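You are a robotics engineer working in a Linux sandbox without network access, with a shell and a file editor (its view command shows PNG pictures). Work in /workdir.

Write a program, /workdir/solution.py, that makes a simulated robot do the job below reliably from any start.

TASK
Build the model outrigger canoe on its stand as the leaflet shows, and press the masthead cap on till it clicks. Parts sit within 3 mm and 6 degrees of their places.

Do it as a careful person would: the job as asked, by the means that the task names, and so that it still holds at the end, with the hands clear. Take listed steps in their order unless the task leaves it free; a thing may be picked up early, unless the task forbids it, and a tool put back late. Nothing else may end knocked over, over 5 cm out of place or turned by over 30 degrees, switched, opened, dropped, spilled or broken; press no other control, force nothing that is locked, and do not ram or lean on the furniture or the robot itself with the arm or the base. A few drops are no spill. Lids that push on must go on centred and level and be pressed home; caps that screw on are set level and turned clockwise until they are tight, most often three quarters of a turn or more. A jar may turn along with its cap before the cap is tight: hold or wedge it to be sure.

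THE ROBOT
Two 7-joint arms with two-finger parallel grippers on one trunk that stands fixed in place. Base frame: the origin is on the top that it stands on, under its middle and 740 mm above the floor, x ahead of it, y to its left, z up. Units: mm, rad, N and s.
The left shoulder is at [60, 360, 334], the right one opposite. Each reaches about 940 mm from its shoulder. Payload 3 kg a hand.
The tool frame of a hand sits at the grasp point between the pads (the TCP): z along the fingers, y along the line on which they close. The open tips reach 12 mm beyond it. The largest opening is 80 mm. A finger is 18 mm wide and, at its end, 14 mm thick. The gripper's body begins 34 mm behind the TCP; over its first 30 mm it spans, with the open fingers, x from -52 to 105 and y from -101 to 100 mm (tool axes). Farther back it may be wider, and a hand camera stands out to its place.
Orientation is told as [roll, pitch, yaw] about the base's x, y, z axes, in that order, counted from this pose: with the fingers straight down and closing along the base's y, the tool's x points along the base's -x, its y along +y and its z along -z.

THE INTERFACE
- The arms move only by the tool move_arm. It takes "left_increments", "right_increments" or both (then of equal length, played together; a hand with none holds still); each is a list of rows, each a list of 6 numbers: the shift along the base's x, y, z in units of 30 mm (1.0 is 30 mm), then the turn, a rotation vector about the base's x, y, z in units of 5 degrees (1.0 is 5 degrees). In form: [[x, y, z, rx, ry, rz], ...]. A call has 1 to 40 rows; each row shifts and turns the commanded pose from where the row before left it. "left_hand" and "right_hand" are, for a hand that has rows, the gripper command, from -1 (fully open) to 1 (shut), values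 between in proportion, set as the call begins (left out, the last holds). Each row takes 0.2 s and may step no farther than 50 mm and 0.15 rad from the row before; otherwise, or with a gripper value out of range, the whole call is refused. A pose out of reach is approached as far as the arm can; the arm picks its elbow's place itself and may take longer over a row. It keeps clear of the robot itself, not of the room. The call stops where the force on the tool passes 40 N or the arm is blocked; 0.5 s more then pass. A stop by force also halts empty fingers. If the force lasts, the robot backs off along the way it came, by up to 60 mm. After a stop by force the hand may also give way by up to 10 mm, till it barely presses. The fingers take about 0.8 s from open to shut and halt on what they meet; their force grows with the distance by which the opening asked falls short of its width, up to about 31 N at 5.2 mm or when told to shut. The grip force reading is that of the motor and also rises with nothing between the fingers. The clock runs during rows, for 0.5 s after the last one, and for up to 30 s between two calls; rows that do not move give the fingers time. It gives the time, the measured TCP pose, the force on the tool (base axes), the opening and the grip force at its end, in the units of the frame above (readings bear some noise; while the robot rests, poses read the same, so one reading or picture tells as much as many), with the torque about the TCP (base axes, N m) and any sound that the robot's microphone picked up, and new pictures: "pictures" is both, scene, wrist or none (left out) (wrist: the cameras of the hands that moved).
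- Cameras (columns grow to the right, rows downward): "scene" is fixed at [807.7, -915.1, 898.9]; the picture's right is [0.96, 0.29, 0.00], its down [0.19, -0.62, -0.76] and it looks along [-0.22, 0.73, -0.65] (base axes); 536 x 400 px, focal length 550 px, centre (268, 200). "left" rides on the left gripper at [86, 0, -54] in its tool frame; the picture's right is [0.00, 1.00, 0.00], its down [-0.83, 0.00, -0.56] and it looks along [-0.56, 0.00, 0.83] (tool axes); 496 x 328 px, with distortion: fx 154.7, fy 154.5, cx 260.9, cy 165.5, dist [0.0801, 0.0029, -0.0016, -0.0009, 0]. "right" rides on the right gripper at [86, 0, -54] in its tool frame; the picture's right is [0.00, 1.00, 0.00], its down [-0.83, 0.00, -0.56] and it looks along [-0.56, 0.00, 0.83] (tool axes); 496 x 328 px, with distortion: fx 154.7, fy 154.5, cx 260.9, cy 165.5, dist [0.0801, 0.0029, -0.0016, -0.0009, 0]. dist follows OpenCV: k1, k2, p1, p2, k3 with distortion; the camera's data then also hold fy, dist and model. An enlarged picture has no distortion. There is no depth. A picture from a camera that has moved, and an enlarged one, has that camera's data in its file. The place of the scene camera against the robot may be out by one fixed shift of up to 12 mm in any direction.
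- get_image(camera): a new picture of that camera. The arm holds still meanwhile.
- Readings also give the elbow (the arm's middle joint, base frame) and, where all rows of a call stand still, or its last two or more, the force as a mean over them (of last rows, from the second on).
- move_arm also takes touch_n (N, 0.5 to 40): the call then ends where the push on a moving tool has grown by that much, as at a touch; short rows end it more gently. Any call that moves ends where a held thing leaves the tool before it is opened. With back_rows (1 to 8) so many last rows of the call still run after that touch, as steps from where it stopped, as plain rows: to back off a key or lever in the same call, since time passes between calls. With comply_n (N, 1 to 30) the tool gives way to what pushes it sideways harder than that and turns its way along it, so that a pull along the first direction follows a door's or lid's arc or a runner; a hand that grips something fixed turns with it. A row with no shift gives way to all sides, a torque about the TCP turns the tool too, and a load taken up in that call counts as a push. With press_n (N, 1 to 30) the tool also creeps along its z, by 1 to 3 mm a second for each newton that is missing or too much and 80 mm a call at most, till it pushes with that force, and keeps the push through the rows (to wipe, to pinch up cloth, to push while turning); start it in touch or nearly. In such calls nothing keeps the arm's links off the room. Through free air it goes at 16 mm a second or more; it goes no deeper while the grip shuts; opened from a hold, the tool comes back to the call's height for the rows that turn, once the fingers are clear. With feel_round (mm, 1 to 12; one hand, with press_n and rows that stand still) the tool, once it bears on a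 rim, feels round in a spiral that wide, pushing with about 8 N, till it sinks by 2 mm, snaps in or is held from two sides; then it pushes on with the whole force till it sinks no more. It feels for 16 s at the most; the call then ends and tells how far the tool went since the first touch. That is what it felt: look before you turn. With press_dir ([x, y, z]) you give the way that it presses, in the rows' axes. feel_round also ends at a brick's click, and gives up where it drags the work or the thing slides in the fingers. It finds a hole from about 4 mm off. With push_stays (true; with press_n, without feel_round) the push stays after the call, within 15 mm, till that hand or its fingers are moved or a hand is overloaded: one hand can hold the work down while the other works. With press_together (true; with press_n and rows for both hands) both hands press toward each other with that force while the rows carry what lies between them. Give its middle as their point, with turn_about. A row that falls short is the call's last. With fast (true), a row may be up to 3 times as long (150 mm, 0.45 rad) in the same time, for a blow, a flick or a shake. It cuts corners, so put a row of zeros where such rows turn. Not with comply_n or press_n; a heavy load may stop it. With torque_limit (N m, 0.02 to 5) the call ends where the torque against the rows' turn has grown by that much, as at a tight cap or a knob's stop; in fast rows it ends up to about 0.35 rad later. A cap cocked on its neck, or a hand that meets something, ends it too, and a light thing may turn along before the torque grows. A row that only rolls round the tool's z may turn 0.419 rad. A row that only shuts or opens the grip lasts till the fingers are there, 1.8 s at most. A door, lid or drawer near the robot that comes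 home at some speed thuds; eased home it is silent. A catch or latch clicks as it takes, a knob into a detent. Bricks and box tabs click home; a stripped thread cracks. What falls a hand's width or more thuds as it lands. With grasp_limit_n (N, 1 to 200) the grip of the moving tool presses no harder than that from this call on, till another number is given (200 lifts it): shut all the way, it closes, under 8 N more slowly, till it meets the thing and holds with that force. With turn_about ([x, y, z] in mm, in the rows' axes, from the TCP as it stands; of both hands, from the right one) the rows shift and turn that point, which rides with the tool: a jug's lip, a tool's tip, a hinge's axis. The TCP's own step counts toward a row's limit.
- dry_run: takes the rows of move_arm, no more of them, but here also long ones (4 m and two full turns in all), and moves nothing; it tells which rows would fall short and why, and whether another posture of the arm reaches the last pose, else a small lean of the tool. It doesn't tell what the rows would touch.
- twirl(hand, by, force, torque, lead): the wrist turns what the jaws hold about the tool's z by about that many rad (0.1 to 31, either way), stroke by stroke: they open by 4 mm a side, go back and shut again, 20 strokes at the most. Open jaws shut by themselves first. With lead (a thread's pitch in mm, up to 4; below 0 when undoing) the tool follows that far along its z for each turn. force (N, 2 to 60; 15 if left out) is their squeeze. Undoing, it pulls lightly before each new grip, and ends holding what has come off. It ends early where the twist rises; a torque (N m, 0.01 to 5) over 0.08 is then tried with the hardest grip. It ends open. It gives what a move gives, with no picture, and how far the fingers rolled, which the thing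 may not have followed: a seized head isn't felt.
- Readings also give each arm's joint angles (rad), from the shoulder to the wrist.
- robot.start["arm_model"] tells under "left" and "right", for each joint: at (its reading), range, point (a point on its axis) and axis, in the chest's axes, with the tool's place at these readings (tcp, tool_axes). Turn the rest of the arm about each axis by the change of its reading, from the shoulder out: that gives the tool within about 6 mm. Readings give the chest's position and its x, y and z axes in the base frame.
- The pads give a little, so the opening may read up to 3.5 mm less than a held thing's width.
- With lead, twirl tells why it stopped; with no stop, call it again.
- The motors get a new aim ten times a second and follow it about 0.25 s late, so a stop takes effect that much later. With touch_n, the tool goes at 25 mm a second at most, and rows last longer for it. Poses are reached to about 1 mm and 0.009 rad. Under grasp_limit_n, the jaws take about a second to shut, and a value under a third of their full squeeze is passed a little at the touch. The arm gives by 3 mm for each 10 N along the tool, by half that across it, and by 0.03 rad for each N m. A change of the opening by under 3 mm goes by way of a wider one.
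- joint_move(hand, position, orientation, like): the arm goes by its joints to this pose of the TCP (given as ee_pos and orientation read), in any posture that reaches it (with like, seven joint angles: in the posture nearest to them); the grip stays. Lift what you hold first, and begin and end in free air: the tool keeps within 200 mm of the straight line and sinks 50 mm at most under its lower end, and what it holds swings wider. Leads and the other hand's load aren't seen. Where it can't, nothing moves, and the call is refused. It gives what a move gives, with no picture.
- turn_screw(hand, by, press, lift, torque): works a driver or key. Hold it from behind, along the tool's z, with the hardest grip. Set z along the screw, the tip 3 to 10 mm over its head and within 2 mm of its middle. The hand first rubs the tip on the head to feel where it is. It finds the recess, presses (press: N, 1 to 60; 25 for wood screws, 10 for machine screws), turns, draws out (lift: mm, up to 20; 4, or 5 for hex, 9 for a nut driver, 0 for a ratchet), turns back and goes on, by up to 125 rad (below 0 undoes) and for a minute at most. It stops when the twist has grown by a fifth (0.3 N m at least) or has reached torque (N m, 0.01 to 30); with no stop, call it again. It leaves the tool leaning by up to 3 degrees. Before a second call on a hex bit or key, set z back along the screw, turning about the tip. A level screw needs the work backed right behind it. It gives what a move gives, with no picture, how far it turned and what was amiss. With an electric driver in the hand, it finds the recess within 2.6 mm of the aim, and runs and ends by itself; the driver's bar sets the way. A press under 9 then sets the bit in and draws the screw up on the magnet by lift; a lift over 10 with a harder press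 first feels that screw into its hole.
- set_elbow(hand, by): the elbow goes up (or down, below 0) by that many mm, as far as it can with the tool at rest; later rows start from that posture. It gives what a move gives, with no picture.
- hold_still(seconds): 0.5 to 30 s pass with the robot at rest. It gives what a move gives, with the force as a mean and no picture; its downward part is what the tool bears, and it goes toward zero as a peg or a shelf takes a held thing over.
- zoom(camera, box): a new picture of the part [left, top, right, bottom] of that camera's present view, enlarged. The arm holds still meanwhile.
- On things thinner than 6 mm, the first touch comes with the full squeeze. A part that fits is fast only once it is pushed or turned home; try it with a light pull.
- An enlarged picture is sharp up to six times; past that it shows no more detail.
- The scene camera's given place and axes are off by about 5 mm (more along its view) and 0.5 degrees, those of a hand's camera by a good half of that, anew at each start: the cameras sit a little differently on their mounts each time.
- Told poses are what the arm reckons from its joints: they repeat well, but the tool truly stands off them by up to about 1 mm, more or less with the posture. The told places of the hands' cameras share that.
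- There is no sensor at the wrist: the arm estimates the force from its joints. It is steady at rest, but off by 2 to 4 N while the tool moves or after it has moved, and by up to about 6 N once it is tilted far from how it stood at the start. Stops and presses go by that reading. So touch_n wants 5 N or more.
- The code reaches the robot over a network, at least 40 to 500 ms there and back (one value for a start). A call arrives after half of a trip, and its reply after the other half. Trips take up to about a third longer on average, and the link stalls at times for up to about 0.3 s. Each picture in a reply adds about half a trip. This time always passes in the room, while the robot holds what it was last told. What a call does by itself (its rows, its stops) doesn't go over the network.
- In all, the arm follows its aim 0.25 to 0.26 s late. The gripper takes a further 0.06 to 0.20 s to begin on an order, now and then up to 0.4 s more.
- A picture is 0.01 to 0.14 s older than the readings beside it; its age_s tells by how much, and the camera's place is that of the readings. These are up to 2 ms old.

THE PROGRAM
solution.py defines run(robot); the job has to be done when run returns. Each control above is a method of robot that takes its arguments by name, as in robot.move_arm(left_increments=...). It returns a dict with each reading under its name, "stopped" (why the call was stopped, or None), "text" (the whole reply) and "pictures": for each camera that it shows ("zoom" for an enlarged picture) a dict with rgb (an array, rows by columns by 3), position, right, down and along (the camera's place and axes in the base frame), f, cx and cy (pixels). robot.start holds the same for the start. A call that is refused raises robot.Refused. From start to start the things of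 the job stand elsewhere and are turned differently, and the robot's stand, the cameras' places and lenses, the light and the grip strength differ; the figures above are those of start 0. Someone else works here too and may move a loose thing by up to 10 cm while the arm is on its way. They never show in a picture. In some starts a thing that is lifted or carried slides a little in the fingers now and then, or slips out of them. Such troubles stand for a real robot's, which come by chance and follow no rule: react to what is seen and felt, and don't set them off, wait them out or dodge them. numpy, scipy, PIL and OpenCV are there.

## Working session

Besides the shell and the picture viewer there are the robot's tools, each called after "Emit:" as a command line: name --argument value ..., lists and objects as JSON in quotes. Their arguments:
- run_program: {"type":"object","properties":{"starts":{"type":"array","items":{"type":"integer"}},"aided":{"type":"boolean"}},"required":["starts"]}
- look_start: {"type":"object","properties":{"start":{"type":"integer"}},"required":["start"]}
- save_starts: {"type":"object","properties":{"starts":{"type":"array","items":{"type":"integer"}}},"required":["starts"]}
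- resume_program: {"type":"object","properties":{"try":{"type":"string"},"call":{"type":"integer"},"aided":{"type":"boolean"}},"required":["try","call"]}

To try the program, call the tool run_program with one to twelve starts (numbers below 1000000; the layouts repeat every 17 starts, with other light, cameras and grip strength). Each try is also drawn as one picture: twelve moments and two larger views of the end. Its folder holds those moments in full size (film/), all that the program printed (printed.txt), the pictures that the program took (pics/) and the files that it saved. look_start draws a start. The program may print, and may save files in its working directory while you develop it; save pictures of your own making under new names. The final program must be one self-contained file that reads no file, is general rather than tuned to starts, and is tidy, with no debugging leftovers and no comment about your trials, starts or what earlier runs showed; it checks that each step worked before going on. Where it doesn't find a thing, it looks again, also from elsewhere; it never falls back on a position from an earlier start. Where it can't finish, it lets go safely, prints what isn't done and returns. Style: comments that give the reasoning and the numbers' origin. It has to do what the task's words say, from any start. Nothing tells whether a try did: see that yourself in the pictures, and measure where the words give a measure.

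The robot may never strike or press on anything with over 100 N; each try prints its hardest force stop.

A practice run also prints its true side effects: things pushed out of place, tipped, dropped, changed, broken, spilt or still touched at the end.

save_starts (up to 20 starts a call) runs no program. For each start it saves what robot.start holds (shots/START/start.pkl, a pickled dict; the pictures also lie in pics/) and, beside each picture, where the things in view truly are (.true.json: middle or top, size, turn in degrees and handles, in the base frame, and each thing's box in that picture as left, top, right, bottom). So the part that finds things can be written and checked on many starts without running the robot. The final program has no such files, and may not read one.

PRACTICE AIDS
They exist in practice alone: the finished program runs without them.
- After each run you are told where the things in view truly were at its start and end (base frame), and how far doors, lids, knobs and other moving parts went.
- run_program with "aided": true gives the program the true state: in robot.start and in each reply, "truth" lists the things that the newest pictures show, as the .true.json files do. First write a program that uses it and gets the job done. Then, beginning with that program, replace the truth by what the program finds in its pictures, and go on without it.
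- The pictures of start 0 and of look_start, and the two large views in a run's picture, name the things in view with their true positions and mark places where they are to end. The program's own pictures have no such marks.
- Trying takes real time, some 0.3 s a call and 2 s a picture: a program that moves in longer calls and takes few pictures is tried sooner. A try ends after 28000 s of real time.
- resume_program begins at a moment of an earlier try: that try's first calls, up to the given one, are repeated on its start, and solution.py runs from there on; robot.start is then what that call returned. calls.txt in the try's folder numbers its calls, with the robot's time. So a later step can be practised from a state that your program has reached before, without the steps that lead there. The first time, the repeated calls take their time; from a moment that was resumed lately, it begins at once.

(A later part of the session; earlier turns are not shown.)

```bash
cd /workdir && cat src/22_parts.py src/25_colour.py
```

```text
# ----------------------------------------------------------------------------------------------
# Parts: how each can be gripped, how it can lie, and how it goes into the model.
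# ----------------------------------------------------------------------------------------------

PAD_SIDE = 18.0     # the pads are square
PAD_MIDDLE = 3.0    # so far beyond the TCP, since the tips reach 12 mm beyond it


def turns_about(*axes, centre=(0, 0, 0)):
    """No turn at all, and half turns about these axes."""
    return [np.eye(4)] + [nudge(pose(centre), np.r_[0, 0, 0, 180 * axis]) for axis in axes]


ROUND = [upright((0, 0, 0), yaw) for yaw in range(0, 360, 30)]


class Kind:
    """What equal parts have in common.

    paint   the colour to look for
    twins   the turns after which the part is the same as before
    sites   where it can be gripped: (closing axis, box between the pads, extra cost)
    keys    the points that have to meet a peg, hole or slot
    depth   how far it goes down from there to its seat
    homes   its places in the holders of the board, in the board's frame
    blind   the side, if any, from which it would hide its place from the hand's camera"""

    def __init__(self, name, shape, paint, twins, sites, keys, depth, homes=(), blind=(0, 0, 0)):
        self.name, self.shape, self.paint, self.twins = name, shape, paint, np.array(twins)
        self.sites, self.keys, self.depth, self.homes = sites, np.array(keys, float), depth, homes
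        self.blind, self.is_round = blind, twins is ROUND

    def twin_of(self, where, near):
        """Of the poses in which a part is the same as at where, the one turned most like near."""
        if self.is_round:
            return pose(where[:3, 3], swing(near[:3, 2], where[:3, 2]) @ near[:3, :3])
        return max(where @ self.twins, key=lambda p: np.sum(p[:3, :3] * near[:3, :3]))

    def squared(self, where):
        """The same pose, but for a round part on its side: that gets its closing axis level."""
        if not self.is_round or not 20 < angle(where[:3, 2], Z) < 160:
            return where
        return self.twin_of(where, upright((0, 0, 0), np.degrees(np.arctan2(where[1, 2], where[0, 2]))))

    def grips(self):
        """Tool poses in the part's frame, with the widths between the pads and their costs."""
        ticks = (np.arange(9) - 4) * PAD_SIDE / 9
        pad = np.array([(x, 0, z) for x in ticks for z in ticks])
        poses, widths, costs = [], [], []
        for axis, corners, extra in self.sites:
            middle, size = corners.mean(0), np.ptp(corners, axis=0)
            # A pad may overhang a small face, so that the fingertips keep off what lies below.
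            spans = [[0] if closing else np.linspace(-s / 2, s / 2, 9) if s > 40
                     else np.arange(-s / 2 - 4, s / 2 + 5.1, 1.5 if s < 25 else 4)
                     for closing, s in zip(axis, size)]
            spots = np.array(list(itertools.product(*spans)))
            lever = np.linalg.norm(np.cross(middle + spots - self.shape.centre_of_mass, Z), axis=1)
            for side, pitch in itertools.product((axis, -axis), np.arange(0, 360, 7.5)):
                axes = turn(pitch * axis) @ np.array([np.cross(side, -Z), side, -Z]).T
                if axes[:, 0] @ self.blind > 0:     # the camera is on the tool's x side
                    continue
                inside = np.clip((size / 2 - np.abs(spots[:, None] + pad @ axes.T)) / 2 + 0.5, 0, 1)
                area = inside.prod(2).mean(1) * PAD_SIDE ** 2
                share = area / np.minimum(size, PAD_SIDE)[axis == 0].prod()
                for k in np.flatnonzero(share > 0.35):
                    poses.append(pose(middle + spots[k] - PAD_MIDDLE * axes[:, 2], axes))
                    widths.append(size @ axis)
                    costs.append(extra + 3 * (1 - min(share[k], 1)) ** 2 + lever[k] / 60)
        return np.array(poses), np.array(widths), np.array(costs)

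    def rests(self):
        """The rotations in which it lies still on level ground, the most upright one first."""
        hull = Solid(self.paint, self.shape.corners)
        normals, centre = hull.planes[:, :3], self.shape.centre_of_mass
        heights = -(normals @ centre + hull.planes[:, 3])
        # Nothing stays balanced with its weight higher up than the hull has on its keel.
        stable = (hull.outside(centre + heights[:, None] * normals) < 1e-3) & (heights < 33)
        downs = []
        for down in normals[stable][np.argsort(heights[stable].round(1) + normals[stable, 2] / 50)]:
            if all(angle(self.twins[:, :3, :3] @ down, other).min() > 20 for other in downs):
                downs.append(down)
        return [swing(down, -Z) for down in sorted(downs, key=lambda down: down[2])]


HULL = Kind("hull", hull_shape(), TEAK, turns_about(),
            [(Y, box(90, 46, (35, DECK)), 0), (X, box((-10.6, 26.6), 4, (45, 53.5)), 1.5)],
            [(-40, 0, 0), (40, 0, 0)], 8, [upright((-120, -60, BOARD_TOP), 90)])
FLOAT = Kind("float", float_shape(), BLUE, turns_about(Z),
             [(Y, box(90, 20, (8, 16.7)), 0), (X, box((55, 65), 4, (18, DECK)), 0.7),
              (Y, box((58, 62), 10, (18, DECK)), 1)],
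             [(-25, 0, 0), (25, 0, 0)], 8, [upright((65, y, BOARD_TOP)) for y in (225, 280)])
BOOM = Kind("boom", boom_shape(), PINE, turns_about(Z, X, Y, centre=4.5 * Z),
            [(Y, box(90, 14, (0, 9)), 0), (Z, box(90, 14, (0, 9)), 0)],
            [(-80, 0, 0), (80, 0, 0)], 13, [upright((70, y, 19)) for y in (-255, -305)])
SEAT = Kind("seat", seat_shape(), YELLOW, turns_about(Z, X, Y, centre=4.5 * Z),
            [(axis, box(32, 34, (0, 9)), 0) for axis in (X, Y)], [(-9, 0, 0), (9, 0, 0)], 9)
BLOCK = Kind("mast block", block_shape(), DARK, turns_about(Z, X, Y, centre=9 * Z),
             [(axis, box(48, 32, (0, 18)), 0) for axis in (X, Y)], [(-16, 0, 0), (16, 0, 0)], 12)
RUDDER = Kind("rudder", rudder_shape(), RED, turns_about(),
              [(Y, box((-18, 6), 12, (2, 20)), 0), (X, box((-18, 6), 12, (5, 20)), 0.7)],
              [(-3, 0, -13), (3, 0, -13)], 13, [upright((-130, -260, 48), 90)])
TILLER = Kind("tiller", tiller_shape(), DARK, turns_about(),
              [(Y, box(22, 13, (0, 13)), 0), (X, box((-11, 48), 6, (1, 7)), 0.7)],
              [(-3, 0, 0), (3, 0, 0)], 18, [upright((130, -178, 19), 90)])
MAST = Kind("mast", mast_shape(), PINE, ROUND, [(Y, box(4, 9.2, (101, 135)), 0)],
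            [(0, 0, 0)], 18, [upright((70, 332, BOARD_TOP))])
# On its post the sail hangs 4 degrees out of level.
SAIL = Kind("sail", sail_shape(), CREAM, turns_about(),
            [(X, box(17.5, 17, (0, 16)), 0), (Y, box(8, (-8.5, 14), (4, 12)), 1)],
            [(0, 0, 0)], 27, [upright((-115, 245, 112.5), 90) @ pose(rotation=turn((-2, -4, 0)))],
            blind=Y)
CAP = Kind("cap", cap_shape(), RED, ROUND, [(Y, box(4, 15, (0, 13)), 0)], [(0, 0, 0)], 10)


class Part(Thing):
    def __init__(self, kind):
        super().__init__(kind.name, kind.shape)
        self.kind = kind
        self.views = []         # the close pictures that its pose was taken from
        self.misses = []        # the tool poses from which it could not be picked up

    def offset_from(self, where):
        """How far the part is from a pose, in mm and in degrees."""
        off = difference(self.kind.twin_of(where, self.pose), self.pose)
        return np.linalg.norm(off[:3]), np.linalg.norm(off[3:])


# ----------------------------------------------------------------------------------------------
# Colour. Light and cameras differ, so every colour is taken relative to the grey of the board.
# ----------------------------------------------------------------------------------------------

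# For each paint, as sampled from pictures: redness log(R/G), yellowness log(G/B), log brightness;
# the direction (degrees) in which shade and gloss spread the first two; the spreads along and
# across that direction, and that of the brightness.
PAINTS = {
    GREY: (0.00, 0.00, -0.10, 60, 0.035, 0.020, 0.30),
    PINE: (0.22, 0.33, 0.33, 65, 0.050, 0.025, 0.30),
    DARK: (0.28, 0.08, -0.65, 15, 0.110, 0.045, 0.35),
    BRASS: (0.27, 0.59, 0.00, 65, 0.090, 0.035, 0.45),
    TEAK: (0.38, 0.35, 0.12, 67, 0.090, 0.030, 0.28),     # the table too
    BLUE: (-0.54, -0.24, -0.35, 15, 0.110, 0.040, 0.30),
    RED: (0.95, 0.05, -0.20, 0, 0.170, 0.065, 0.30),
    YELLOW: (0.22, 1.03, 0.30, 90, 0.170, 0.050, 0.40),
    CREAM: (0.11, 0.10, 0.40, 55, 0.050, 0.028, 0.28),    # sailcloth and paper
}


def tones(rgb):
    """Redness, yellowness and brightness. The 12 keeps the grain of dark pixels in bounds."""
    r, g, b = np.moveaxis(np.log(np.asarray(rgb, np.float32) + 12), -1, 0)
    return np.stack([r - g, g - b, (r + g) / 2], -1)


def paint_chances(rgb, grey):
    """For each paint, a picture of the chance that a pixel shows it."""
    red, yellow, bright = np.moveaxis(tones(rgb) - tones(grey), -1, 0)
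    densities = []
    for a, b, light, way, along, across, shade in PAINTS.values():
        c, s = np.float32([np.cos(np.radians(way)), np.sin(np.radians(way))])
        distance = ((((red - a) * c + (yellow - b) * s) / along) ** 2
                    + (((yellow - b) * c - (red - a) * s) / across) ** 2
                    + ((bright - light) / shade) ** 2)
        densities.append((1 + distance / 5) ** -4 / (along * across * shade))   # Student's t
    # The constant stands for all colours that are not in the table.
    return np.array(densities) / (sum(densities) + 0.5)
```

```bash
cd /workdir && cat src/30_vision.py
```

```text
# ----------------------------------------------------------------------------------------------
# Pictures, and laying shapes over them.
# ----------------------------------------------------------------------------------------------

WAYS = np.float32([(np.cos(a), np.sin(a)) for a in np.radians(range(0, 360, 30))])


def told_pose(picture):
    axes = np.array([picture["right"], picture["down"], picture["along"]]).T
    return pose(picture["position"], Rotation.from_matrix(axes).as_matrix())


class View:
    """An enlarged picture (these have no distortion) with the pose of its camera."""

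    def __init__(self, picture, where, grey=None, hands=(), station=None):
        self.pose = where
        self.f = picture["f"]
        self.centre = np.array([picture["cx"], picture["cy"]]) - 0.5    # pixel 0 spans 0 to 1
        self.rgb = np.asarray(picture["rgb"], np.uint8)
        self.size = np.array(self.rgb.shape[1::-1])
        self.grey = grey            # the colour of the grey board in this camera
        self.hands = list(hands)    # fingers that may hide something
        self.station = station      # pictures taken without moving in between share one

    @property
    def eye(self):
        return self.pose[:3, 3]

    def project(self, points):
        local = apply(inverse(self.pose), points)
        depth = np.maximum(local[..., 2], 1.0)
        return local[..., :2] * (self.f / depth)[..., None] + self.centre, depth

    def rays(self, pixels):
        local = np.c_[(np.reshape(pixels, (-1, 2)) - self.centre) / self.f,
                      np.ones(np.size(pixels) // 2)]
        return unit(local @ self.pose[:3, :3].T)

    def on_level(self, pixels, height):
        rays = self.rays(pixels)
        return self.eye + rays * ((height - self.eye[2]) / np.minimum(rays[:, 2:], -1e-3))

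    def shows(self, pixels, border=0):
        return ((pixels >= border) & (pixels <= self.size - 1 - border)).all(-1)

    def flow(self, points, frame):
        """How pixels move (n, 2, 6) when their points are nudged in frame."""
        local = apply(inverse(self.pose), points)
        axes = self.pose[:3, :3].T
        slope = axes[None, :2] - (local[:, :2] / local[:, 2:])[..., None] * axes[2]
        slope *= (self.f / local[:, 2])[:, None, None]
        lever = np.radians(np.cross((points - frame[:3, 3])[:, None], slope))
        return np.concatenate([slope @ frame[:3, :3], lever @ frame[:3, :3]], 2)

    # What is worked out from a picture takes megabytes, so only the latest results are kept.

    @functools.lru_cache(maxsize=4)
    def smooth(self):
        """Squares of pixel values go with the light; blurring those leaves edges where they are."""
        return np.sqrt(cv2.GaussianBlur(np.float32(self.rgb) ** 2, (0, 0), 0.7))

    @functools.lru_cache(maxsize=18)
    def paints(self):
        return np.uint8(255 * paint_chances(self.smooth(), self.grey))

    def likeness(self, paint):
        """For each pixel, from 0 to 1, how well its colour suits a paint."""
        return self.paints()[paint] / np.float32(255)

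    @functools.lru_cache(maxsize=8)
    def edges(self):
        """The strength of the edges (0 to 255) that face each of six ways, 30 degrees apart."""
        smooth = cv2.GaussianBlur(contrast_scale(self.smooth()), (0, 0), 0.7)
        dx, dy = (cv2.Sobel(smooth, -1, *order, scale=1 / 8) for order in ((1, 0), (0, 1)))
        xx, xy, yy = (sum(cv2.split(product)) for product in (dx * dx, dx * dy, dy * dy))
        strength, maps = 255 * saturate(np.sqrt(xx + yy)), []
        for c, s in WAYS[:6]:
            share = (c * c * xx + 2 * c * s * xy + s * s * yy) / (xx + yy + 1e-9)
            maps.append(np.uint8(strength * np.square(np.square(share))))
        return maps

    @functools.lru_cache(maxsize=20)
    def edge_maps(self, paint, blur):
        """For each of WAYS, how near a pixel is to an edge that has the paint behind it."""
        if blur:
            reach = np.ones((2 * (blur // 2) + 1,) * 2, np.uint8)
            return np.array([cv2.blur(cv2.dilate(edges, reach), (blur + 1, blur + 1))
                             for edges in self.edge_maps(paint, 0)])
        likeness, maps = self.likeness(paint), []
        for way, edges in zip(np.rint(2.6 * WAYS).astype(int), 2 * self.edges()):
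            behind, before = (np.roll(likeness, side * way, (1, 0)) for side in (1, -1))
            maps.append(np.uint8(edges * suits(behind, before)))
        return np.array(maps)


def contrast_scale(rgb):
    """Square roots of the colours, so that edges count about alike in light and in shade."""
    return np.sqrt(rgb + 4)


def saturate(slope):
    """Edge strength from 0 to 1. Grain gives slopes near 0.05 a pixel, a clear edge 0.5."""
    return slope ** 2 / (slope ** 2 + 0.17 ** 2)


def suits(behind, before):
    """The worth of an edge, from the likeness to the part's paint behind it and before it."""
    return (0.25 + 0.75 * behind) * (1 - 0.3 * before)


def lookup(image, pixels):
    pixels = np.asarray(pixels, np.float32)
    return cv2.remap(image, pixels[..., 0], pixels[..., 1], cv2.INTER_LINEAR,
                     borderMode=cv2.BORDER_REPLICATE)


class Outline:
    """Points on those edges of some things that a view should show."""

    def __init__(self, view, things, others, most=500):
        found = [self.facing_edges(view, thing) for thing in things]
        a, b, outward, paint, mouth = (np.concatenate(column) for column in zip(*found))
        # Cut the edges into pieces of at most 0.5 mm, then take one piece every few pixels.
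        counts = np.ceil(np.linalg.norm(b - a, axis=1) / 0.5).astype(int)
        edge = np.repeat(np.arange(len(a)), counts)
        share = (np.arange(len(edge)) - np.repeat(np.cumsum(counts) - counts, counts) + 0.5)
        piece = (b - a)[edge] / counts[edge, None]
        points = a[edge] + piece * share[:, None]
        pixels, depth = view.project(points)
        along = view.project(points + piece)[0] - pixels
        length = np.linalg.norm(along, axis=1) * (view.shows(pixels, 6) & (depth > 20))
        spacing = max(4.0, length.sum() / (1.5 * most))
        pick = np.flatnonzero(np.diff(np.cumsum(length) // spacing, prepend=0))
        edge, points, pixels = edge[pick], points[pick], pixels[pick]
        normal = unit(along[pick] @ [[0, 1], [-1, 0]])
        leaving = view.project(points + 0.1 * outward[edge])[0] - pixels
        normal *= np.where((normal * leaving).sum(1) < 0, -1, 1)[:, None]

        # An edge shows if nothing lies before it and the surfaces on its two sides differ.
        rays = view.rays(np.vstack([pixels, pixels - 1.5 * normal, pixels + 1.5 * normal]))
        hit, colour, facing, _ = cast([*things, *others, *view.hands], view.eye, rays)
        hit, colour, facing = hit.reshape(3, -1), colour.reshape(3, -1), facing.reshape(3, -1, 3)
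        differs = (colour[1] != colour[2]) | ((facing[1] * facing[2]).sum(1) < 0.7) | mouth[edge]
        keep = ((hit[0] > np.linalg.norm(points - view.eye, axis=1) - 0.4) & differs
                & (colour != ROBOT).all(0) & (colour[1] == paint[edge]))
        self.view, self.points, self.pixels = view, points[keep], pixels[keep]
        self.normal, self.paint = normal[keep], paint[edge][keep]
        # A fold between two faces of one paint may not show at all under even light.
        self.sure = ((colour[1] != colour[2]) | mouth[edge])[keep]

    @staticmethod
    def facing_edges(view, thing):
        shape = thing.shape
        a, b, n0, n1 = shape.edges.transpose(1, 0, 2)
        sight = apply(inverse(thing.pose), view.eye) - a
        front0, front1 = (sight * n0).sum(1) > 0, (sight * n1).sum(1) > 0
        keep = np.where(shape.is_mouth, front0, (front0 != front1) | (front0 & shape.is_crease))
        seen, other = np.where(front0[:, None], n0, n1), np.where(front0[:, None], n1, n0)
        outward = np.where((front0 == front1)[:, None] | shape.is_mouth[:, None],
                           other - seen * (seen * other).sum(1)[:, None], n0 + n1)
        # The outline of a rounded edge lies a little inside that of a sharp one.
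        mitre = (n0 + n1) / np.maximum(1 + (n0 * n1).sum(1), 0.5)[:, None]
        across = unit(np.cross(b - a, sight))
        reach = (mitre * across).sum(1)
        inset = across * (shape.rounding * (reach - np.sign(reach))
                          * ((front0 != front1) & ~shape.is_mouth))[:, None]
        return (apply(thing.pose, (a - inset)[keep]), apply(thing.pose, (b - inset)[keep]),
                outward[keep] @ thing.pose[:3, :3].T, shape.edge_paint[keep], shape.is_mouth[keep])

    def crossings(self, reach):
        """The picture's edges along each normal: their offsets in pixels and their worth."""
        steps = np.arange(-reach - 3, reach + 4)
        line = self.pixels[:, None] + steps[:, None] * self.normal[:, None]
        beside = (self.normal @ [[0, 1], [-1, 0]])[:, None]
        colour = sum(lookup(self.view.smooth(), line + d * beside) for d in (-1.5, 0, 1.5)) / 3
        slope = np.linalg.norm(np.gradient(colour ** 2, axis=1), axis=2)
        scaled = np.linalg.norm(np.gradient(contrast_scale(colour), axis=1), axis=2)
        like = np.zeros_like(slope)
        for paint in np.unique(self.paint):
            like[self.paint == paint] = lookup(self.view.likeness(paint), line[self.paint == paint])
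        low, mid, high = slope[:, 2:-4], slope[:, 3:-3], slope[:, 4:-2]
        peak = (mid >= low) & (mid > high)
        offset = steps[3:-3] + peak * 0.5 * (high - low) / np.maximum(2 * mid - low - high, 1e-6)
        return offset, peak * saturate(scaled[:, 3:-3]) * suits(like[:, :-6], like[:, 6:])


class Fit:
    """Moves things, as one body, till their edges lie on the edges in the views.

    spread tells how far they may be off along and about the axes of frame. Afterwards score is the
    share of their edges that the pictures bear out, and covariance tells how well each of the six
    ways of moving is pinned down."""

    ARM_ERROR = 0.3     # mm by which the arm's own error differs between nearby postures

    def __init__(self, things, views, others, spread, frame=None, search=True):
        self.things, self.views = things, views
        self.others = [t for t in others if t not in things]
        self.spread = np.array(spread, float)
        self.frame = pose(things[0].middle, things[0].pose[:3, :3]) if frame is None else frame
        self.before = [t.pose for t in things]
        self.change, self.score, self.count = np.zeros(6), 0.0, 0
        self.covariance = np.diag(self.spread ** 2)
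        # The last station is taken as true; each other one may be shifted a little against it.
        self.stations = [s for s in dict.fromkeys(v.station for v in views)
                         if s != views[-1].station]
        self.shifts = np.zeros(3 * len(self.stations))
        if search:
            self.search()
        for reach in (7, 4, 3):
            self.polish(reach)

    def move(self, change):
        self.change = change
        for thing, before in zip(self.things, self.before):
            thing.pose = nudge(self.frame, change) @ before

    def undo(self):
        self.move(np.zeros(6))

    def pivot(self):
        return self.frame @ pose(self.change[:3])

    def outlines(self, most):
        outlines = [Outline(view, self.things, self.others, most) for view in self.views]
        return [o for o in outlines if len(o.points) >= 5]

    def search(self):
        """Narrows a swarm of trial poses down on ever sharper edge maps."""
        random = np.random.default_rng(0)
        covariance = np.diag(self.spread ** 2)
        for round_ in range(9):
            if round_ % 3 == 0:
                outlines, origin = self.outlines(160), self.change
                flows = [o.view.flow(o.points, self.pivot()).astype(np.float32) for o in outlines]
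            if not outlines:
                return
            trials = random.multivariate_normal(self.change, covariance, 700)
            trials[0] = self.change
            worth = 0.0
            for o, flow in zip(outlines, flows):
                moved = flow @ (trials - origin).astype(np.float32).T
                scatter = np.median((moved * o.normal[..., None]).sum(1).std(1))
                blur = int(2 ** np.clip(np.round(np.log2(0.7 * scatter + 1e-3)), 2, 5))
                at = np.rint(moved + o.pixels[..., None]).astype(int)
                u, v = (np.clip(at[:, k], 0, o.view.size[k] - 1) for k in (0, 1))
                way = np.rint(np.arctan2(o.normal[:, 1], o.normal[:, 0]) * 6 / np.pi).astype(int)
                for paint in np.unique(o.paint):
                    k = o.paint == paint
                    found = o.view.edge_maps(paint, blur)[way[k, None] % 12, v[k], u[k]]
                    worth = worth + (np.where(o.sure[k, None], 1, np.float32(0.4)) * found).sum(0) / 255
            worth = worth / sum(len(o.points) for o in outlines)
            worth -= 0.003 * ((trials / self.spread) ** 2).sum(1)
            best = trials[np.argsort(-worth)[:30]]
            self.move(best[:6].mean(0))
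            covariance = 0.9 * np.cov(best.T) + 0.15 * covariance

    def polish(self, reach):
        """Least squares on the nearest edges, within reach pixels of where they are expected."""
        rows, offsets, worths, sure = [], [], [], []
        for o in self.outlines(500):
            slope = (o.view.flow(o.points, self.pivot()) * o.normal[..., None]).sum(1)
            row = np.hstack([slope] + [slope[:, :3] * (o.view.station == s) for s in self.stations])
            o.pixels = o.pixels + o.normal * (row[:, 6:] @ self.shifts)[:, None]
            offset, worth = o.crossings(reach)
            rows.append(row), offsets.append(offset), worths.append(worth), sure.append(o.sure)
        if not rows:
            return
        rows, offsets, worths, sure = (np.concatenate(c) for c in (rows, offsets, worths, sure))
        state, step = np.r_[self.change, self.shifts], np.zeros(rows.shape[1])
        prior = 1 / np.r_[self.spread, np.full(len(self.shifts), self.ARM_ERROR)] ** 2
        each, trust = np.arange(len(rows)), np.where(sure, 1.0, 0.3)
        for width in np.geomspace(reach / 2, 1.0, 8):
            nearness = worths * np.exp(-0.5 * ((offsets - (rows @ step)[:, None]) / width) ** 2)
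            choice = nearness.argmax(1)
            # Neighbouring points share their errors, so each counts as if good to 3 pixels only.
            weight = trust * nearness[each, choice] / 3.0 ** 2
            information = rows.T * weight @ rows + np.diag(prior)
            step = np.linalg.solve(information,
                                   rows.T @ (weight * offsets[each, choice]) - prior * state)
        self.move(self.change + step[:6])
        self.shifts = self.shifts + step[6:]
        self.covariance = np.linalg.inv(information)[:6, :6]
        close = np.abs(offsets - (rows @ step)[:, None]) < 1.8
        borne_out = np.minimum((worths * close).max(1) / 0.4, 1)
        self.count = int(sure.sum())
        self.score = float(borne_out[sure].sum() / (self.count + 5))
```

```bash
cd /workdir && cat src/35_search.py src/40_room.py src/45_chain.py
```

```text
# ----------------------------------------------------------------------------------------------
# Finding things whose place is not known.
# ----------------------------------------------------------------------------------------------

def from_above(view, image, points):
    """What an image of a view shows at points, and whether the view takes them in."""
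    pixels, depth = view.project(points)
    return lookup(image, pixels), view.shows(pixels) & (depth > 20)


def cover(view, solids, grow=0):
    """A mask of the pixels that (pose, solid) pairs take up."""
    mask = np.zeros(view.size[::-1], np.uint8)
    for where, solid in solids:
        pixels, depth = view.project(apply(where, solid.points))
        if depth.max() > 20:
            cv2.fillConvexPoly(mask, cv2.convexHull(np.rint(pixels).astype(np.int32)), 1)
    return cv2.dilate(mask, np.ones((2 * grow + 1,) * 2, np.uint8)) > 0


def find_board(views):
    """A rough pose of the board: a grey oblong on brown wood, with the dark stand to one side."""
    cell = 6
    ticks = np.arange(-120, 121) * cell
    grid = np.stack(np.meshgrid(ticks + 500, ticks, BOARD_TOP, indexing="ij"), -1)[:, :, 0]
    total, count = 0.0, 1e-3
    for view in views:
        hidden = cover(view, [(hand.pose, s) for hand in view.hands for s in hand.shape.solids], 3)
        image = np.dstack([tones(cv2.blur(view.rgb, (3, 3))), hidden])
        seen, inside = from_above(view, image.astype(np.float32), grid)
        weight = (inside * (1 - seen[..., 3]))[..., None]
        total, count = total + weight * seen[..., :3], count + weight
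    mosaic = np.where(count > 0.5, total / count, total.sum((0, 1)) / count.sum())

    rim = np.stack(np.meshgrid(ticks[88:-88], ticks[54:-54], 0, indexing="ij"), -1)[:, :, 0]
    eye, things = 1e5 * Z, [Thing("", BOARD, np.eye(4)), Thing("", STAND, STAND_ON_BOARD)]
    paints = cast(things, eye, unit(rim.reshape(-1, 3) - eye))[1]
    template = np.float32([PAINTS.get(p, PAINTS[TEAK])[:3] for p in paints]).reshape(rim.shape)

    matches, trust = [], np.float32([1, 1, 0.5])    # shade changes brightness more than hue
    for yaw in range(0, 360, 3):
        spin = cv2.getRotationMatrix2D((120, 120), -yaw, 1)
        turned = cv2.warpAffine(np.float32(mosaic), spin, (241, 241), borderMode=cv2.BORDER_REPLICATE)
        likeness = cv2.matchTemplate(turned * trust, template * trust, cv2.TM_CCOEFF_NORMED)
        best = np.unravel_index(likeness.argmax(), likeness.shape)
        offset = (best - (np.array(likeness.shape) - 1) / 2) * cell
        matches.append((likeness.max(), upright((500, 0, 0), yaw) @ pose((*offset, 0))))
    return max(matches, key=lambda match: match[0])[1]


class Evidence:
    """Where the views show paints that the things already known do not account for."""

    UNSURE = 0.25       # the worth of a place that a view does not show

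    def __init__(self, views, known):
        self.views, self.known = views, known

    @functools.lru_cache(maxsize=48)
    def image(self, view, paint):
        solids = [(t.pose, s) for t in self.known + view.hands for s in t.shape.solids]
        # The drawings on the leaflet have every paint, and the table has that of the hull.
        explained = cover(view, [(where, s) for where, s in solids
                                 if s.paint in (paint, ROBOT) or s is LEAFLET.solids[0]], 3)
        if paint == TEAK:
            explained |= ~cover(view, solids)
        hidden = cover(view, [(where, s) for where, s in solids if s.paint != GREY])
        likeness = np.maximum(view.likeness(paint), self.UNSURE * hidden)
        return np.uint8(255 * np.where(explained, self.UNSURE, likeness) + 0.5)

    def at(self, view, paint, points):
        seen, inside = from_above(view, self.image(view, paint), points)
        return np.where(inside, seen / 255 - self.UNSURE, 0), inside

    def spots(self, kind, relief, middle, reach, count):
        """The places within reach of middle where most of the kind's paint shows."""
        ticks = [np.arange(m - r, m + r, 3) for m, r in zip(middle, reach)]
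        grid = np.stack(np.meshgrid(*ticks, 0, indexing="ij"), -1)[:, :, 0]
        grid[..., 2] = relief.under(grid, -8) + 10
        seen, inside = np.sum([self.at(view, kind.paint, grid) for view in self.views], 0)
        worth = cv2.GaussianBlur(seen / (inside + 1), (0, 0), 1 + kind.shape.radius / 50)
        for _ in range(count):
            spot = grid[np.unravel_index(worth.argmax(), worth.shape)]
            worth[np.linalg.norm(grid - spot, axis=2) < 10 + kind.shape.radius] = -1
            yield spot - 10 * Z

    def worth(self, shape, poses):
        """For each pose, how well the colours in the views agree with the shape's paints."""
        points, normals, paints = shape.skin(160)
        placed = apply(poses, points)
        facing = normals @ np.swapaxes(poses[:, :3, :3], 1, 2)
        total, count = 0.0, len(points) / 4
        for view in self.showing(placed[0]):
            front = ((view.eye - placed) * facing).sum(2) > 0
            for paint in np.unique(paints):
                seen, inside = self.at(view, paint, placed[:, paints == paint])
                total = total + (seen * front[:, paints == paint]).sum(1)
                count = count + (inside * front[:, paints == paint]).sum(1)
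        return total / count + np.zeros(len(poses))

    def showing(self, points):
        """The views that take in most of these points, the sharpest one last."""
        views = [v for v in self.views if v.shows(v.project(points)[0]).mean() > 0.3]
        return sorted(views, key=lambda v: v.f / v.project(points)[1].mean())

    def lay(self, shape, rest, spot):
        """The best pose of a shape that lies in one way near a spot."""
        random = np.random.default_rng(0)
        base = shape.resting(rest)
        scale = np.array([4 + shape.radius / 4] * 2 + [180])
        trials = random.uniform(-1, 1, (500, 3)) * scale
        for share in (0.2, 0.1, 0.04, 0):
            poses = np.tile(pose(spot), (len(trials), 1, 1))
            poses[:, :2, 3] += trials[:, :2]
            poses[:, :3, :3] = turn(trials[:, 2:] * Z)
            worth = self.worth(shape, poses @ base)
            trials = np.repeat(trials[np.argsort(-worth)[:10]], 20, 0)
            trials += random.normal(size=trials.shape) * scale * (share, share, share / 3)
        return poses[worth.argmax()] @ base


def slack(shape, mm):
    """The spread of a pose by which no point of the shape is much more than mm off."""
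    half = np.ptp(shape.corners, axis=0) / 2
    return np.r_[mm, mm, mm, np.minimum(np.degrees(mm / np.sqrt(half @ half - half ** 2)), 4 * mm)]


def choose(thing, guesses, evidence, mm):
    """Fits a thing from each guess, leaves it at the best, and gives that fit's score."""
    results = []
    for guess in guesses:
        thing.pose = guess
        views = evidence.showing(thing.corners)[-4:]
        if views:
            fit = Fit([thing], views, evidence.known, slack(thing.shape, mm))
            colour = evidence.worth(thing.shape, thing.pose[None])[0]
            # Of two poses that are borne out alike, the one that explains more edges is right.
            results.append((fit.score + colour / 3 + np.log(fit.count + 1) / 8, fit.score, thing.pose))
            log("  guess", thing.name, thing.middle, thing.pose[:3, 2], fit.score, fit.count, colour)
    if not results:
        return 0.0
    _, score, thing.pose = max(results, key=lambda result: result[0])
    return score


def bedded(shape, where, relief):
    """The pose, tilted like the ground under it and set down on that ground."""
    skin = shape.skin(160)[0]
    points = apply(where, skin)
    middle = points.mean(0)
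    slope = np.linalg.lstsq((points - middle)[:, :2], relief.under(points, -1), rcond=None)[0]
    where = nudge(pose(middle), np.r_[0, 0, 0, turn_of(swing(Z, (*-slope, 1)))]) @ where
    return shifted(where, (1 - relief.room(apply(where, skin), -1)) * Z)


def ways_to_lie(kind, spot, evidence, relief):
    """Likely poses of a part near a spot, each with the worth of its colours, the best first."""
    shape, found = kind.shape, []
    for rest in kind.rests:
        laid = evidence.lay(shape, rest, spot)
        for quarter in range(4):        # colour alone does not tell one end from another
            flat = nudge(pose(apply(laid, shape.middle)), np.r_[0, 0, 0, 90 * quarter * Z]) @ laid
            for where in (flat, bedded(shape, flat, relief)):
                if all(np.abs(difference(kind.twin_of(other, where), where)).max() > 4
                       for _, other in found):
                    found.append((evidence.worth(shape, where[None])[0], where))
    return sorted(found, key=lambda match: -match[0])


# ----------------------------------------------------------------------------------------------
# Keeping clear. The scene is a map of heights, so from any free pose the way straight up is free.
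# ----------------------------------------------------------------------------------------------

# Margins in mm. Things are located to about 0.5 mm and the arm is true to about 1 mm at rest;
# on its way it cuts corners, and its links are modelled only roughly.
FINGER_MARGIN, PALM_MARGIN, TRAVEL_MARGIN = 1, 3, 12


def box_skin(spans, spacing):
    ticks = [np.linspace(low, high, int(np.ceil((high - low) / spacing)) + 1) for low, high in spans]
    points = np.array(list(itertools.product(*ticks)))
    return points[((points == points[0]) | (points == points[-1])).any(1)]


# The hand behind its fingers, measured in pictures from the other hand (tool frame).
PALM_BOXES = [((-52, -28), (-17, 17), (-83, -45)),                                      # plug box
              ((75, 110), (-12, 12), (-84, -50)),                                       # camera
              *[((-half, half), (-103, 103), z) for half, z in                          # tapered body
                [(19, (-42, -34)), (22, (-56, -42)), (26, (-75, -56)), (31, (-110, -75))]],
              ((30, 85), (-8, 8), (-96, -66)),                                          # bracket
              ((-45, 45), (-102, 88), (-150, -108))]                                    # flange
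PALM_SKIN = np.vstack([box_skin(spans, 8) for spans in PALM_BOXES])
HAND_SKIN = np.vstack([box_skin(spans, 20)       # for travel, whatever the opening
                       for spans in PALM_BOXES + [((-10, 10), (-66, 66), (-36, 12))]])


@functools.lru_cache(maxsize=None)
def finger_skin(gap):
    return np.vstack([box_skin(spans, 3.7) for spans in finger_boxes(gap)])


@functools.lru_cache(maxsize=40)
def footprint(shape, pose_bytes):
    """The top of each solid of a shape on a 1 mm grid, with the grid's lowest corner."""
    where, patches = np.frombuffer(pose_bytes).reshape(4, 4), []
    for solid in shape.solids:
        points = apply(where, solid.points)[:, :2]
        low, high = np.floor(points.min(0)).astype(int), np.ceil(points.max(0)).astype(int)
        x, y = np.ogrid[low[0]:high[0] + 1, low[1]:high[1] + 1]
        top, bottom = np.inf, -np.inf
        for a, b, c, d in solid.planes @ inverse(where) + (0, 0, 1e-7, 0):
            level = -(a * x + b * y + d) / c
            top, bottom = (np.minimum(top, level), bottom) if c > 0 else (top, np.maximum(bottom, level))
        patches.append((low, np.where(top >= bottom, top, 0).astype(np.float32)))
    return patches


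class Relief:
    CORNER, SIZE = np.array([-200, -900]), (1300, 1800)     # covers all that the arms can reach

    def __init__(self, things):
        self.heights, self.padded = np.zeros(self.SIZE, np.float32), {}
        for thing in things:
            for low, patch in footprint(thing.shape, thing.pose.tobytes()):
                x, y = low - self.CORNER
                area = self.heights[x:x + patch.shape[0], y:y + patch.shape[1]]
                if area.shape == patch.shape:
                    np.maximum(area, patch, out=area)

    def under(self, points, margin):
        """The highest ground within margin of points; with a margin below zero, the lowest."""
        if margin not in self.padded:
            window = np.ones((2 * abs(margin) + 1,) * 2, np.uint8)
            self.padded[margin] = (cv2.dilate if margin > 0 else cv2.erode)(self.heights, window)
        x, y = (np.clip(points[..., k] - self.CORNER[k] + 0.5, 0, self.SIZE[k] - 1).astype(int)
                for k in (0, 1))
        return self.padded[margin][x, y]

    def room(self, points, margin):
        """How far points could sink and still keep the margin (below zero: they are too low)."""
        return (points[..., 2] - self.under(points, margin)).min(-1) - margin


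# ----------------------------------------------------------------------------------------------
# The arm's joints, to foresee its posture, and ways through the air.
# ----------------------------------------------------------------------------------------------

DOWN = np.diag([-1.0, 1.0, -1.0])       # the tool's axes at orientation zero

# The lower half of a ball of radius 1, with points close enough that no mast fits between them.
DOME = np.array([(x, y, -np.sqrt(max(0, 1 - x * x - y * y))) for x in np.linspace(-1, 1, 7)
                 for y in np.linspace(-1, 1, 7) if x * x + y * y < 1.01])


class Chain:
    LIMIT_MARGIN = 0.12     # rad; at a joint's limit the arm would swing its elbow far out

    def __init__(self, model, chest):
        self.zero, self.limits = np.array(model["at"]), np.array(model["range"]).T
        self.points, self.axes = apply(chest, model["point"]), unit(model["axis"]) @ chest[:3, :3].T
        axes = Rotation.from_matrix(np.transpose(model["tool_axes"])).as_matrix()
        self.tool = chest @ pose(model["tcp"], axes)

    def forward(self, joints):
        """The tool's pose, and a point on each joint's axis with its direction."""
        turns = Rotation.from_rotvec(self.axes * (joints - self.zero)[:, None]).as_matrix()
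        rotation, shift, points, axes = np.eye(3), np.zeros(3), [], []
        for point, axis, turned in zip(self.points, self.axes, turns):
            points.append(rotation @ point + shift)
            axes.append(rotation @ axis)
            rotation = rotation @ turned
            shift = points[-1] - rotation @ point
        return pose(shift, rotation) @ self.tool, np.array(points), np.array(axes)

    def follow(self, joints, target):
        """The joints after a short step, or None. Like the robot, it moves them the least."""
        for _ in range(8):
            tool, points, axes = self.forward(joints)
            error = np.r_[(target - tool)[:3, 3] / 300,
                          np.radians(turn_of(target[:3, :3] @ tool[:3, :3].T))]
            if np.linalg.norm(error) < 0.003:
                spare = np.minimum(joints - self.limits[0], self.limits[1] - joints)
                return joints if spare.min() > 0 else None
            slope = np.vstack([np.cross(axes, tool[:3, 3] - points).T / 300, axes.T])
            joints = joints + slope.T @ np.linalg.solve(slope @ slope.T + 0.004 * np.eye(6), error)
        return None

    def spare(self, joints):
        """How far the joint that is nearest to its limit can still go, less the margin."""
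        return np.minimum(joints - self.limits[0], self.limits[1] - joints).min() - self.LIMIT_MARGIN

    def underside(self, joints):
        """Points under the links, taken as rows of balls whose sizes were read from pictures."""
        tool, points, axes = self.forward(joints)
        elbow, wrist = points[3], points[4]
        back = axes[4] * np.sign(axes[4] @ (elbow - wrist))
        links = [(points[1], elbow, 70), (wrist + 384 * back, wrist + 190 * back, 58),
                 (wrist + 150 * back, wrist, 56),
                 (wrist + 150 * back + 70 * axes[5], wrist + 80 * axes[5], 50),
                 (*apply(tool, [-140 * Z, -250 * Z]), 47)]
        return np.vstack([centre + radius * DOME for a, b, radius in links
                          for centre in np.linspace(a, b, 4)])

    def trace(self, joints, path, relief):
        """The joints at the end of a path, or None if the arm cannot safely follow it."""
        least = min(0.0, self.spare(joints) - 0.03)
        for tool in path:
            joints = self.follow(joints, tool)
            if (joints is None or self.spare(joints) < least
                    or relief.room(self.underside(joints), TRAVEL_MARGIN) < 0):
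                return None
        return joints


def line(a, b, step=30.0, turn_step=8.0):
    """Poses in even steps from a (left out) to b."""
    off = difference(a, b)
    count = int(np.ceil(max(np.linalg.norm(off[:3]) / step, np.linalg.norm(off[3:]) / turn_step, 1)))
    return [a @ pose(off[:3] * share, turn(off[3:] * share))
            for share in np.arange(1, count + 1) / count]


def yaw_and_lean(tool):
    lean = swing(-Z, tool[:3, 2])
    level = lean.T @ tool[:3, :3] @ DOWN
    return turn_of(level)[2], turn_of(lean) @ level


def crossings(a, b):
    """Level paths from over a to over b: turning either way round; evenly, late or early."""
    (yaw, lean), (yaw_b, lean_b) = yaw_and_lean(a), yaw_and_lean(b)
    short, way = (yaw_b - yaw + 180) % 360 - 180, (b - a)[:3, 3] * (1, 1, 0)
    for spin, (begin, end) in itertools.product((short, short - np.copysign(360, short)),
                                                ((0, 1), (0.5, 1), (0, 0.5))):
        turning = abs(spin) + np.linalg.norm(lean_b - lean)
        shares = np.linspace(0, 1, 2 + int(max(np.linalg.norm(way) / 24, turning / 8 / (end - begin))))
        turned = np.clip((shares - begin) / (end - begin), 0, 1)
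        yield [pose(a[:3, 3] + s * way,
                    turn((yaw + t * spin) * Z) @ turn(lean + t * (lean_b - lean)) @ DOWN)
               for s, t in zip(shares, turned)]


def route(chain, joints, a, b, relief, skin):
    """Up from a and across to over b, no higher than skin (tool frame) needs in order to pass.

    Gives the two legs and the joints down at b, or None."""
    options = []
    for path in crossings(a, b):
        rise = max(0, (b - a)[2, 3], -relief.room(apply(np.array(path), skin), TRAVEL_MARGIN).min())
        # The links may need more height than the hand does. A row counts as 2 mm of height.
        options += [(rise + more + 2 * len(path), rise + more, path) for more in (0, 70)]
    for _, rise, path in sorted(options, key=lambda option: option[0]):
        across = [shifted(tool, rise * Z) for tool in path]
        up = line(a, across[0])
        arrival = chain.trace(joints, up + across[::2] + line(across[-1], b), relief)
        if arrival is not None:
            return up, across[1:], arrival
    return None
```

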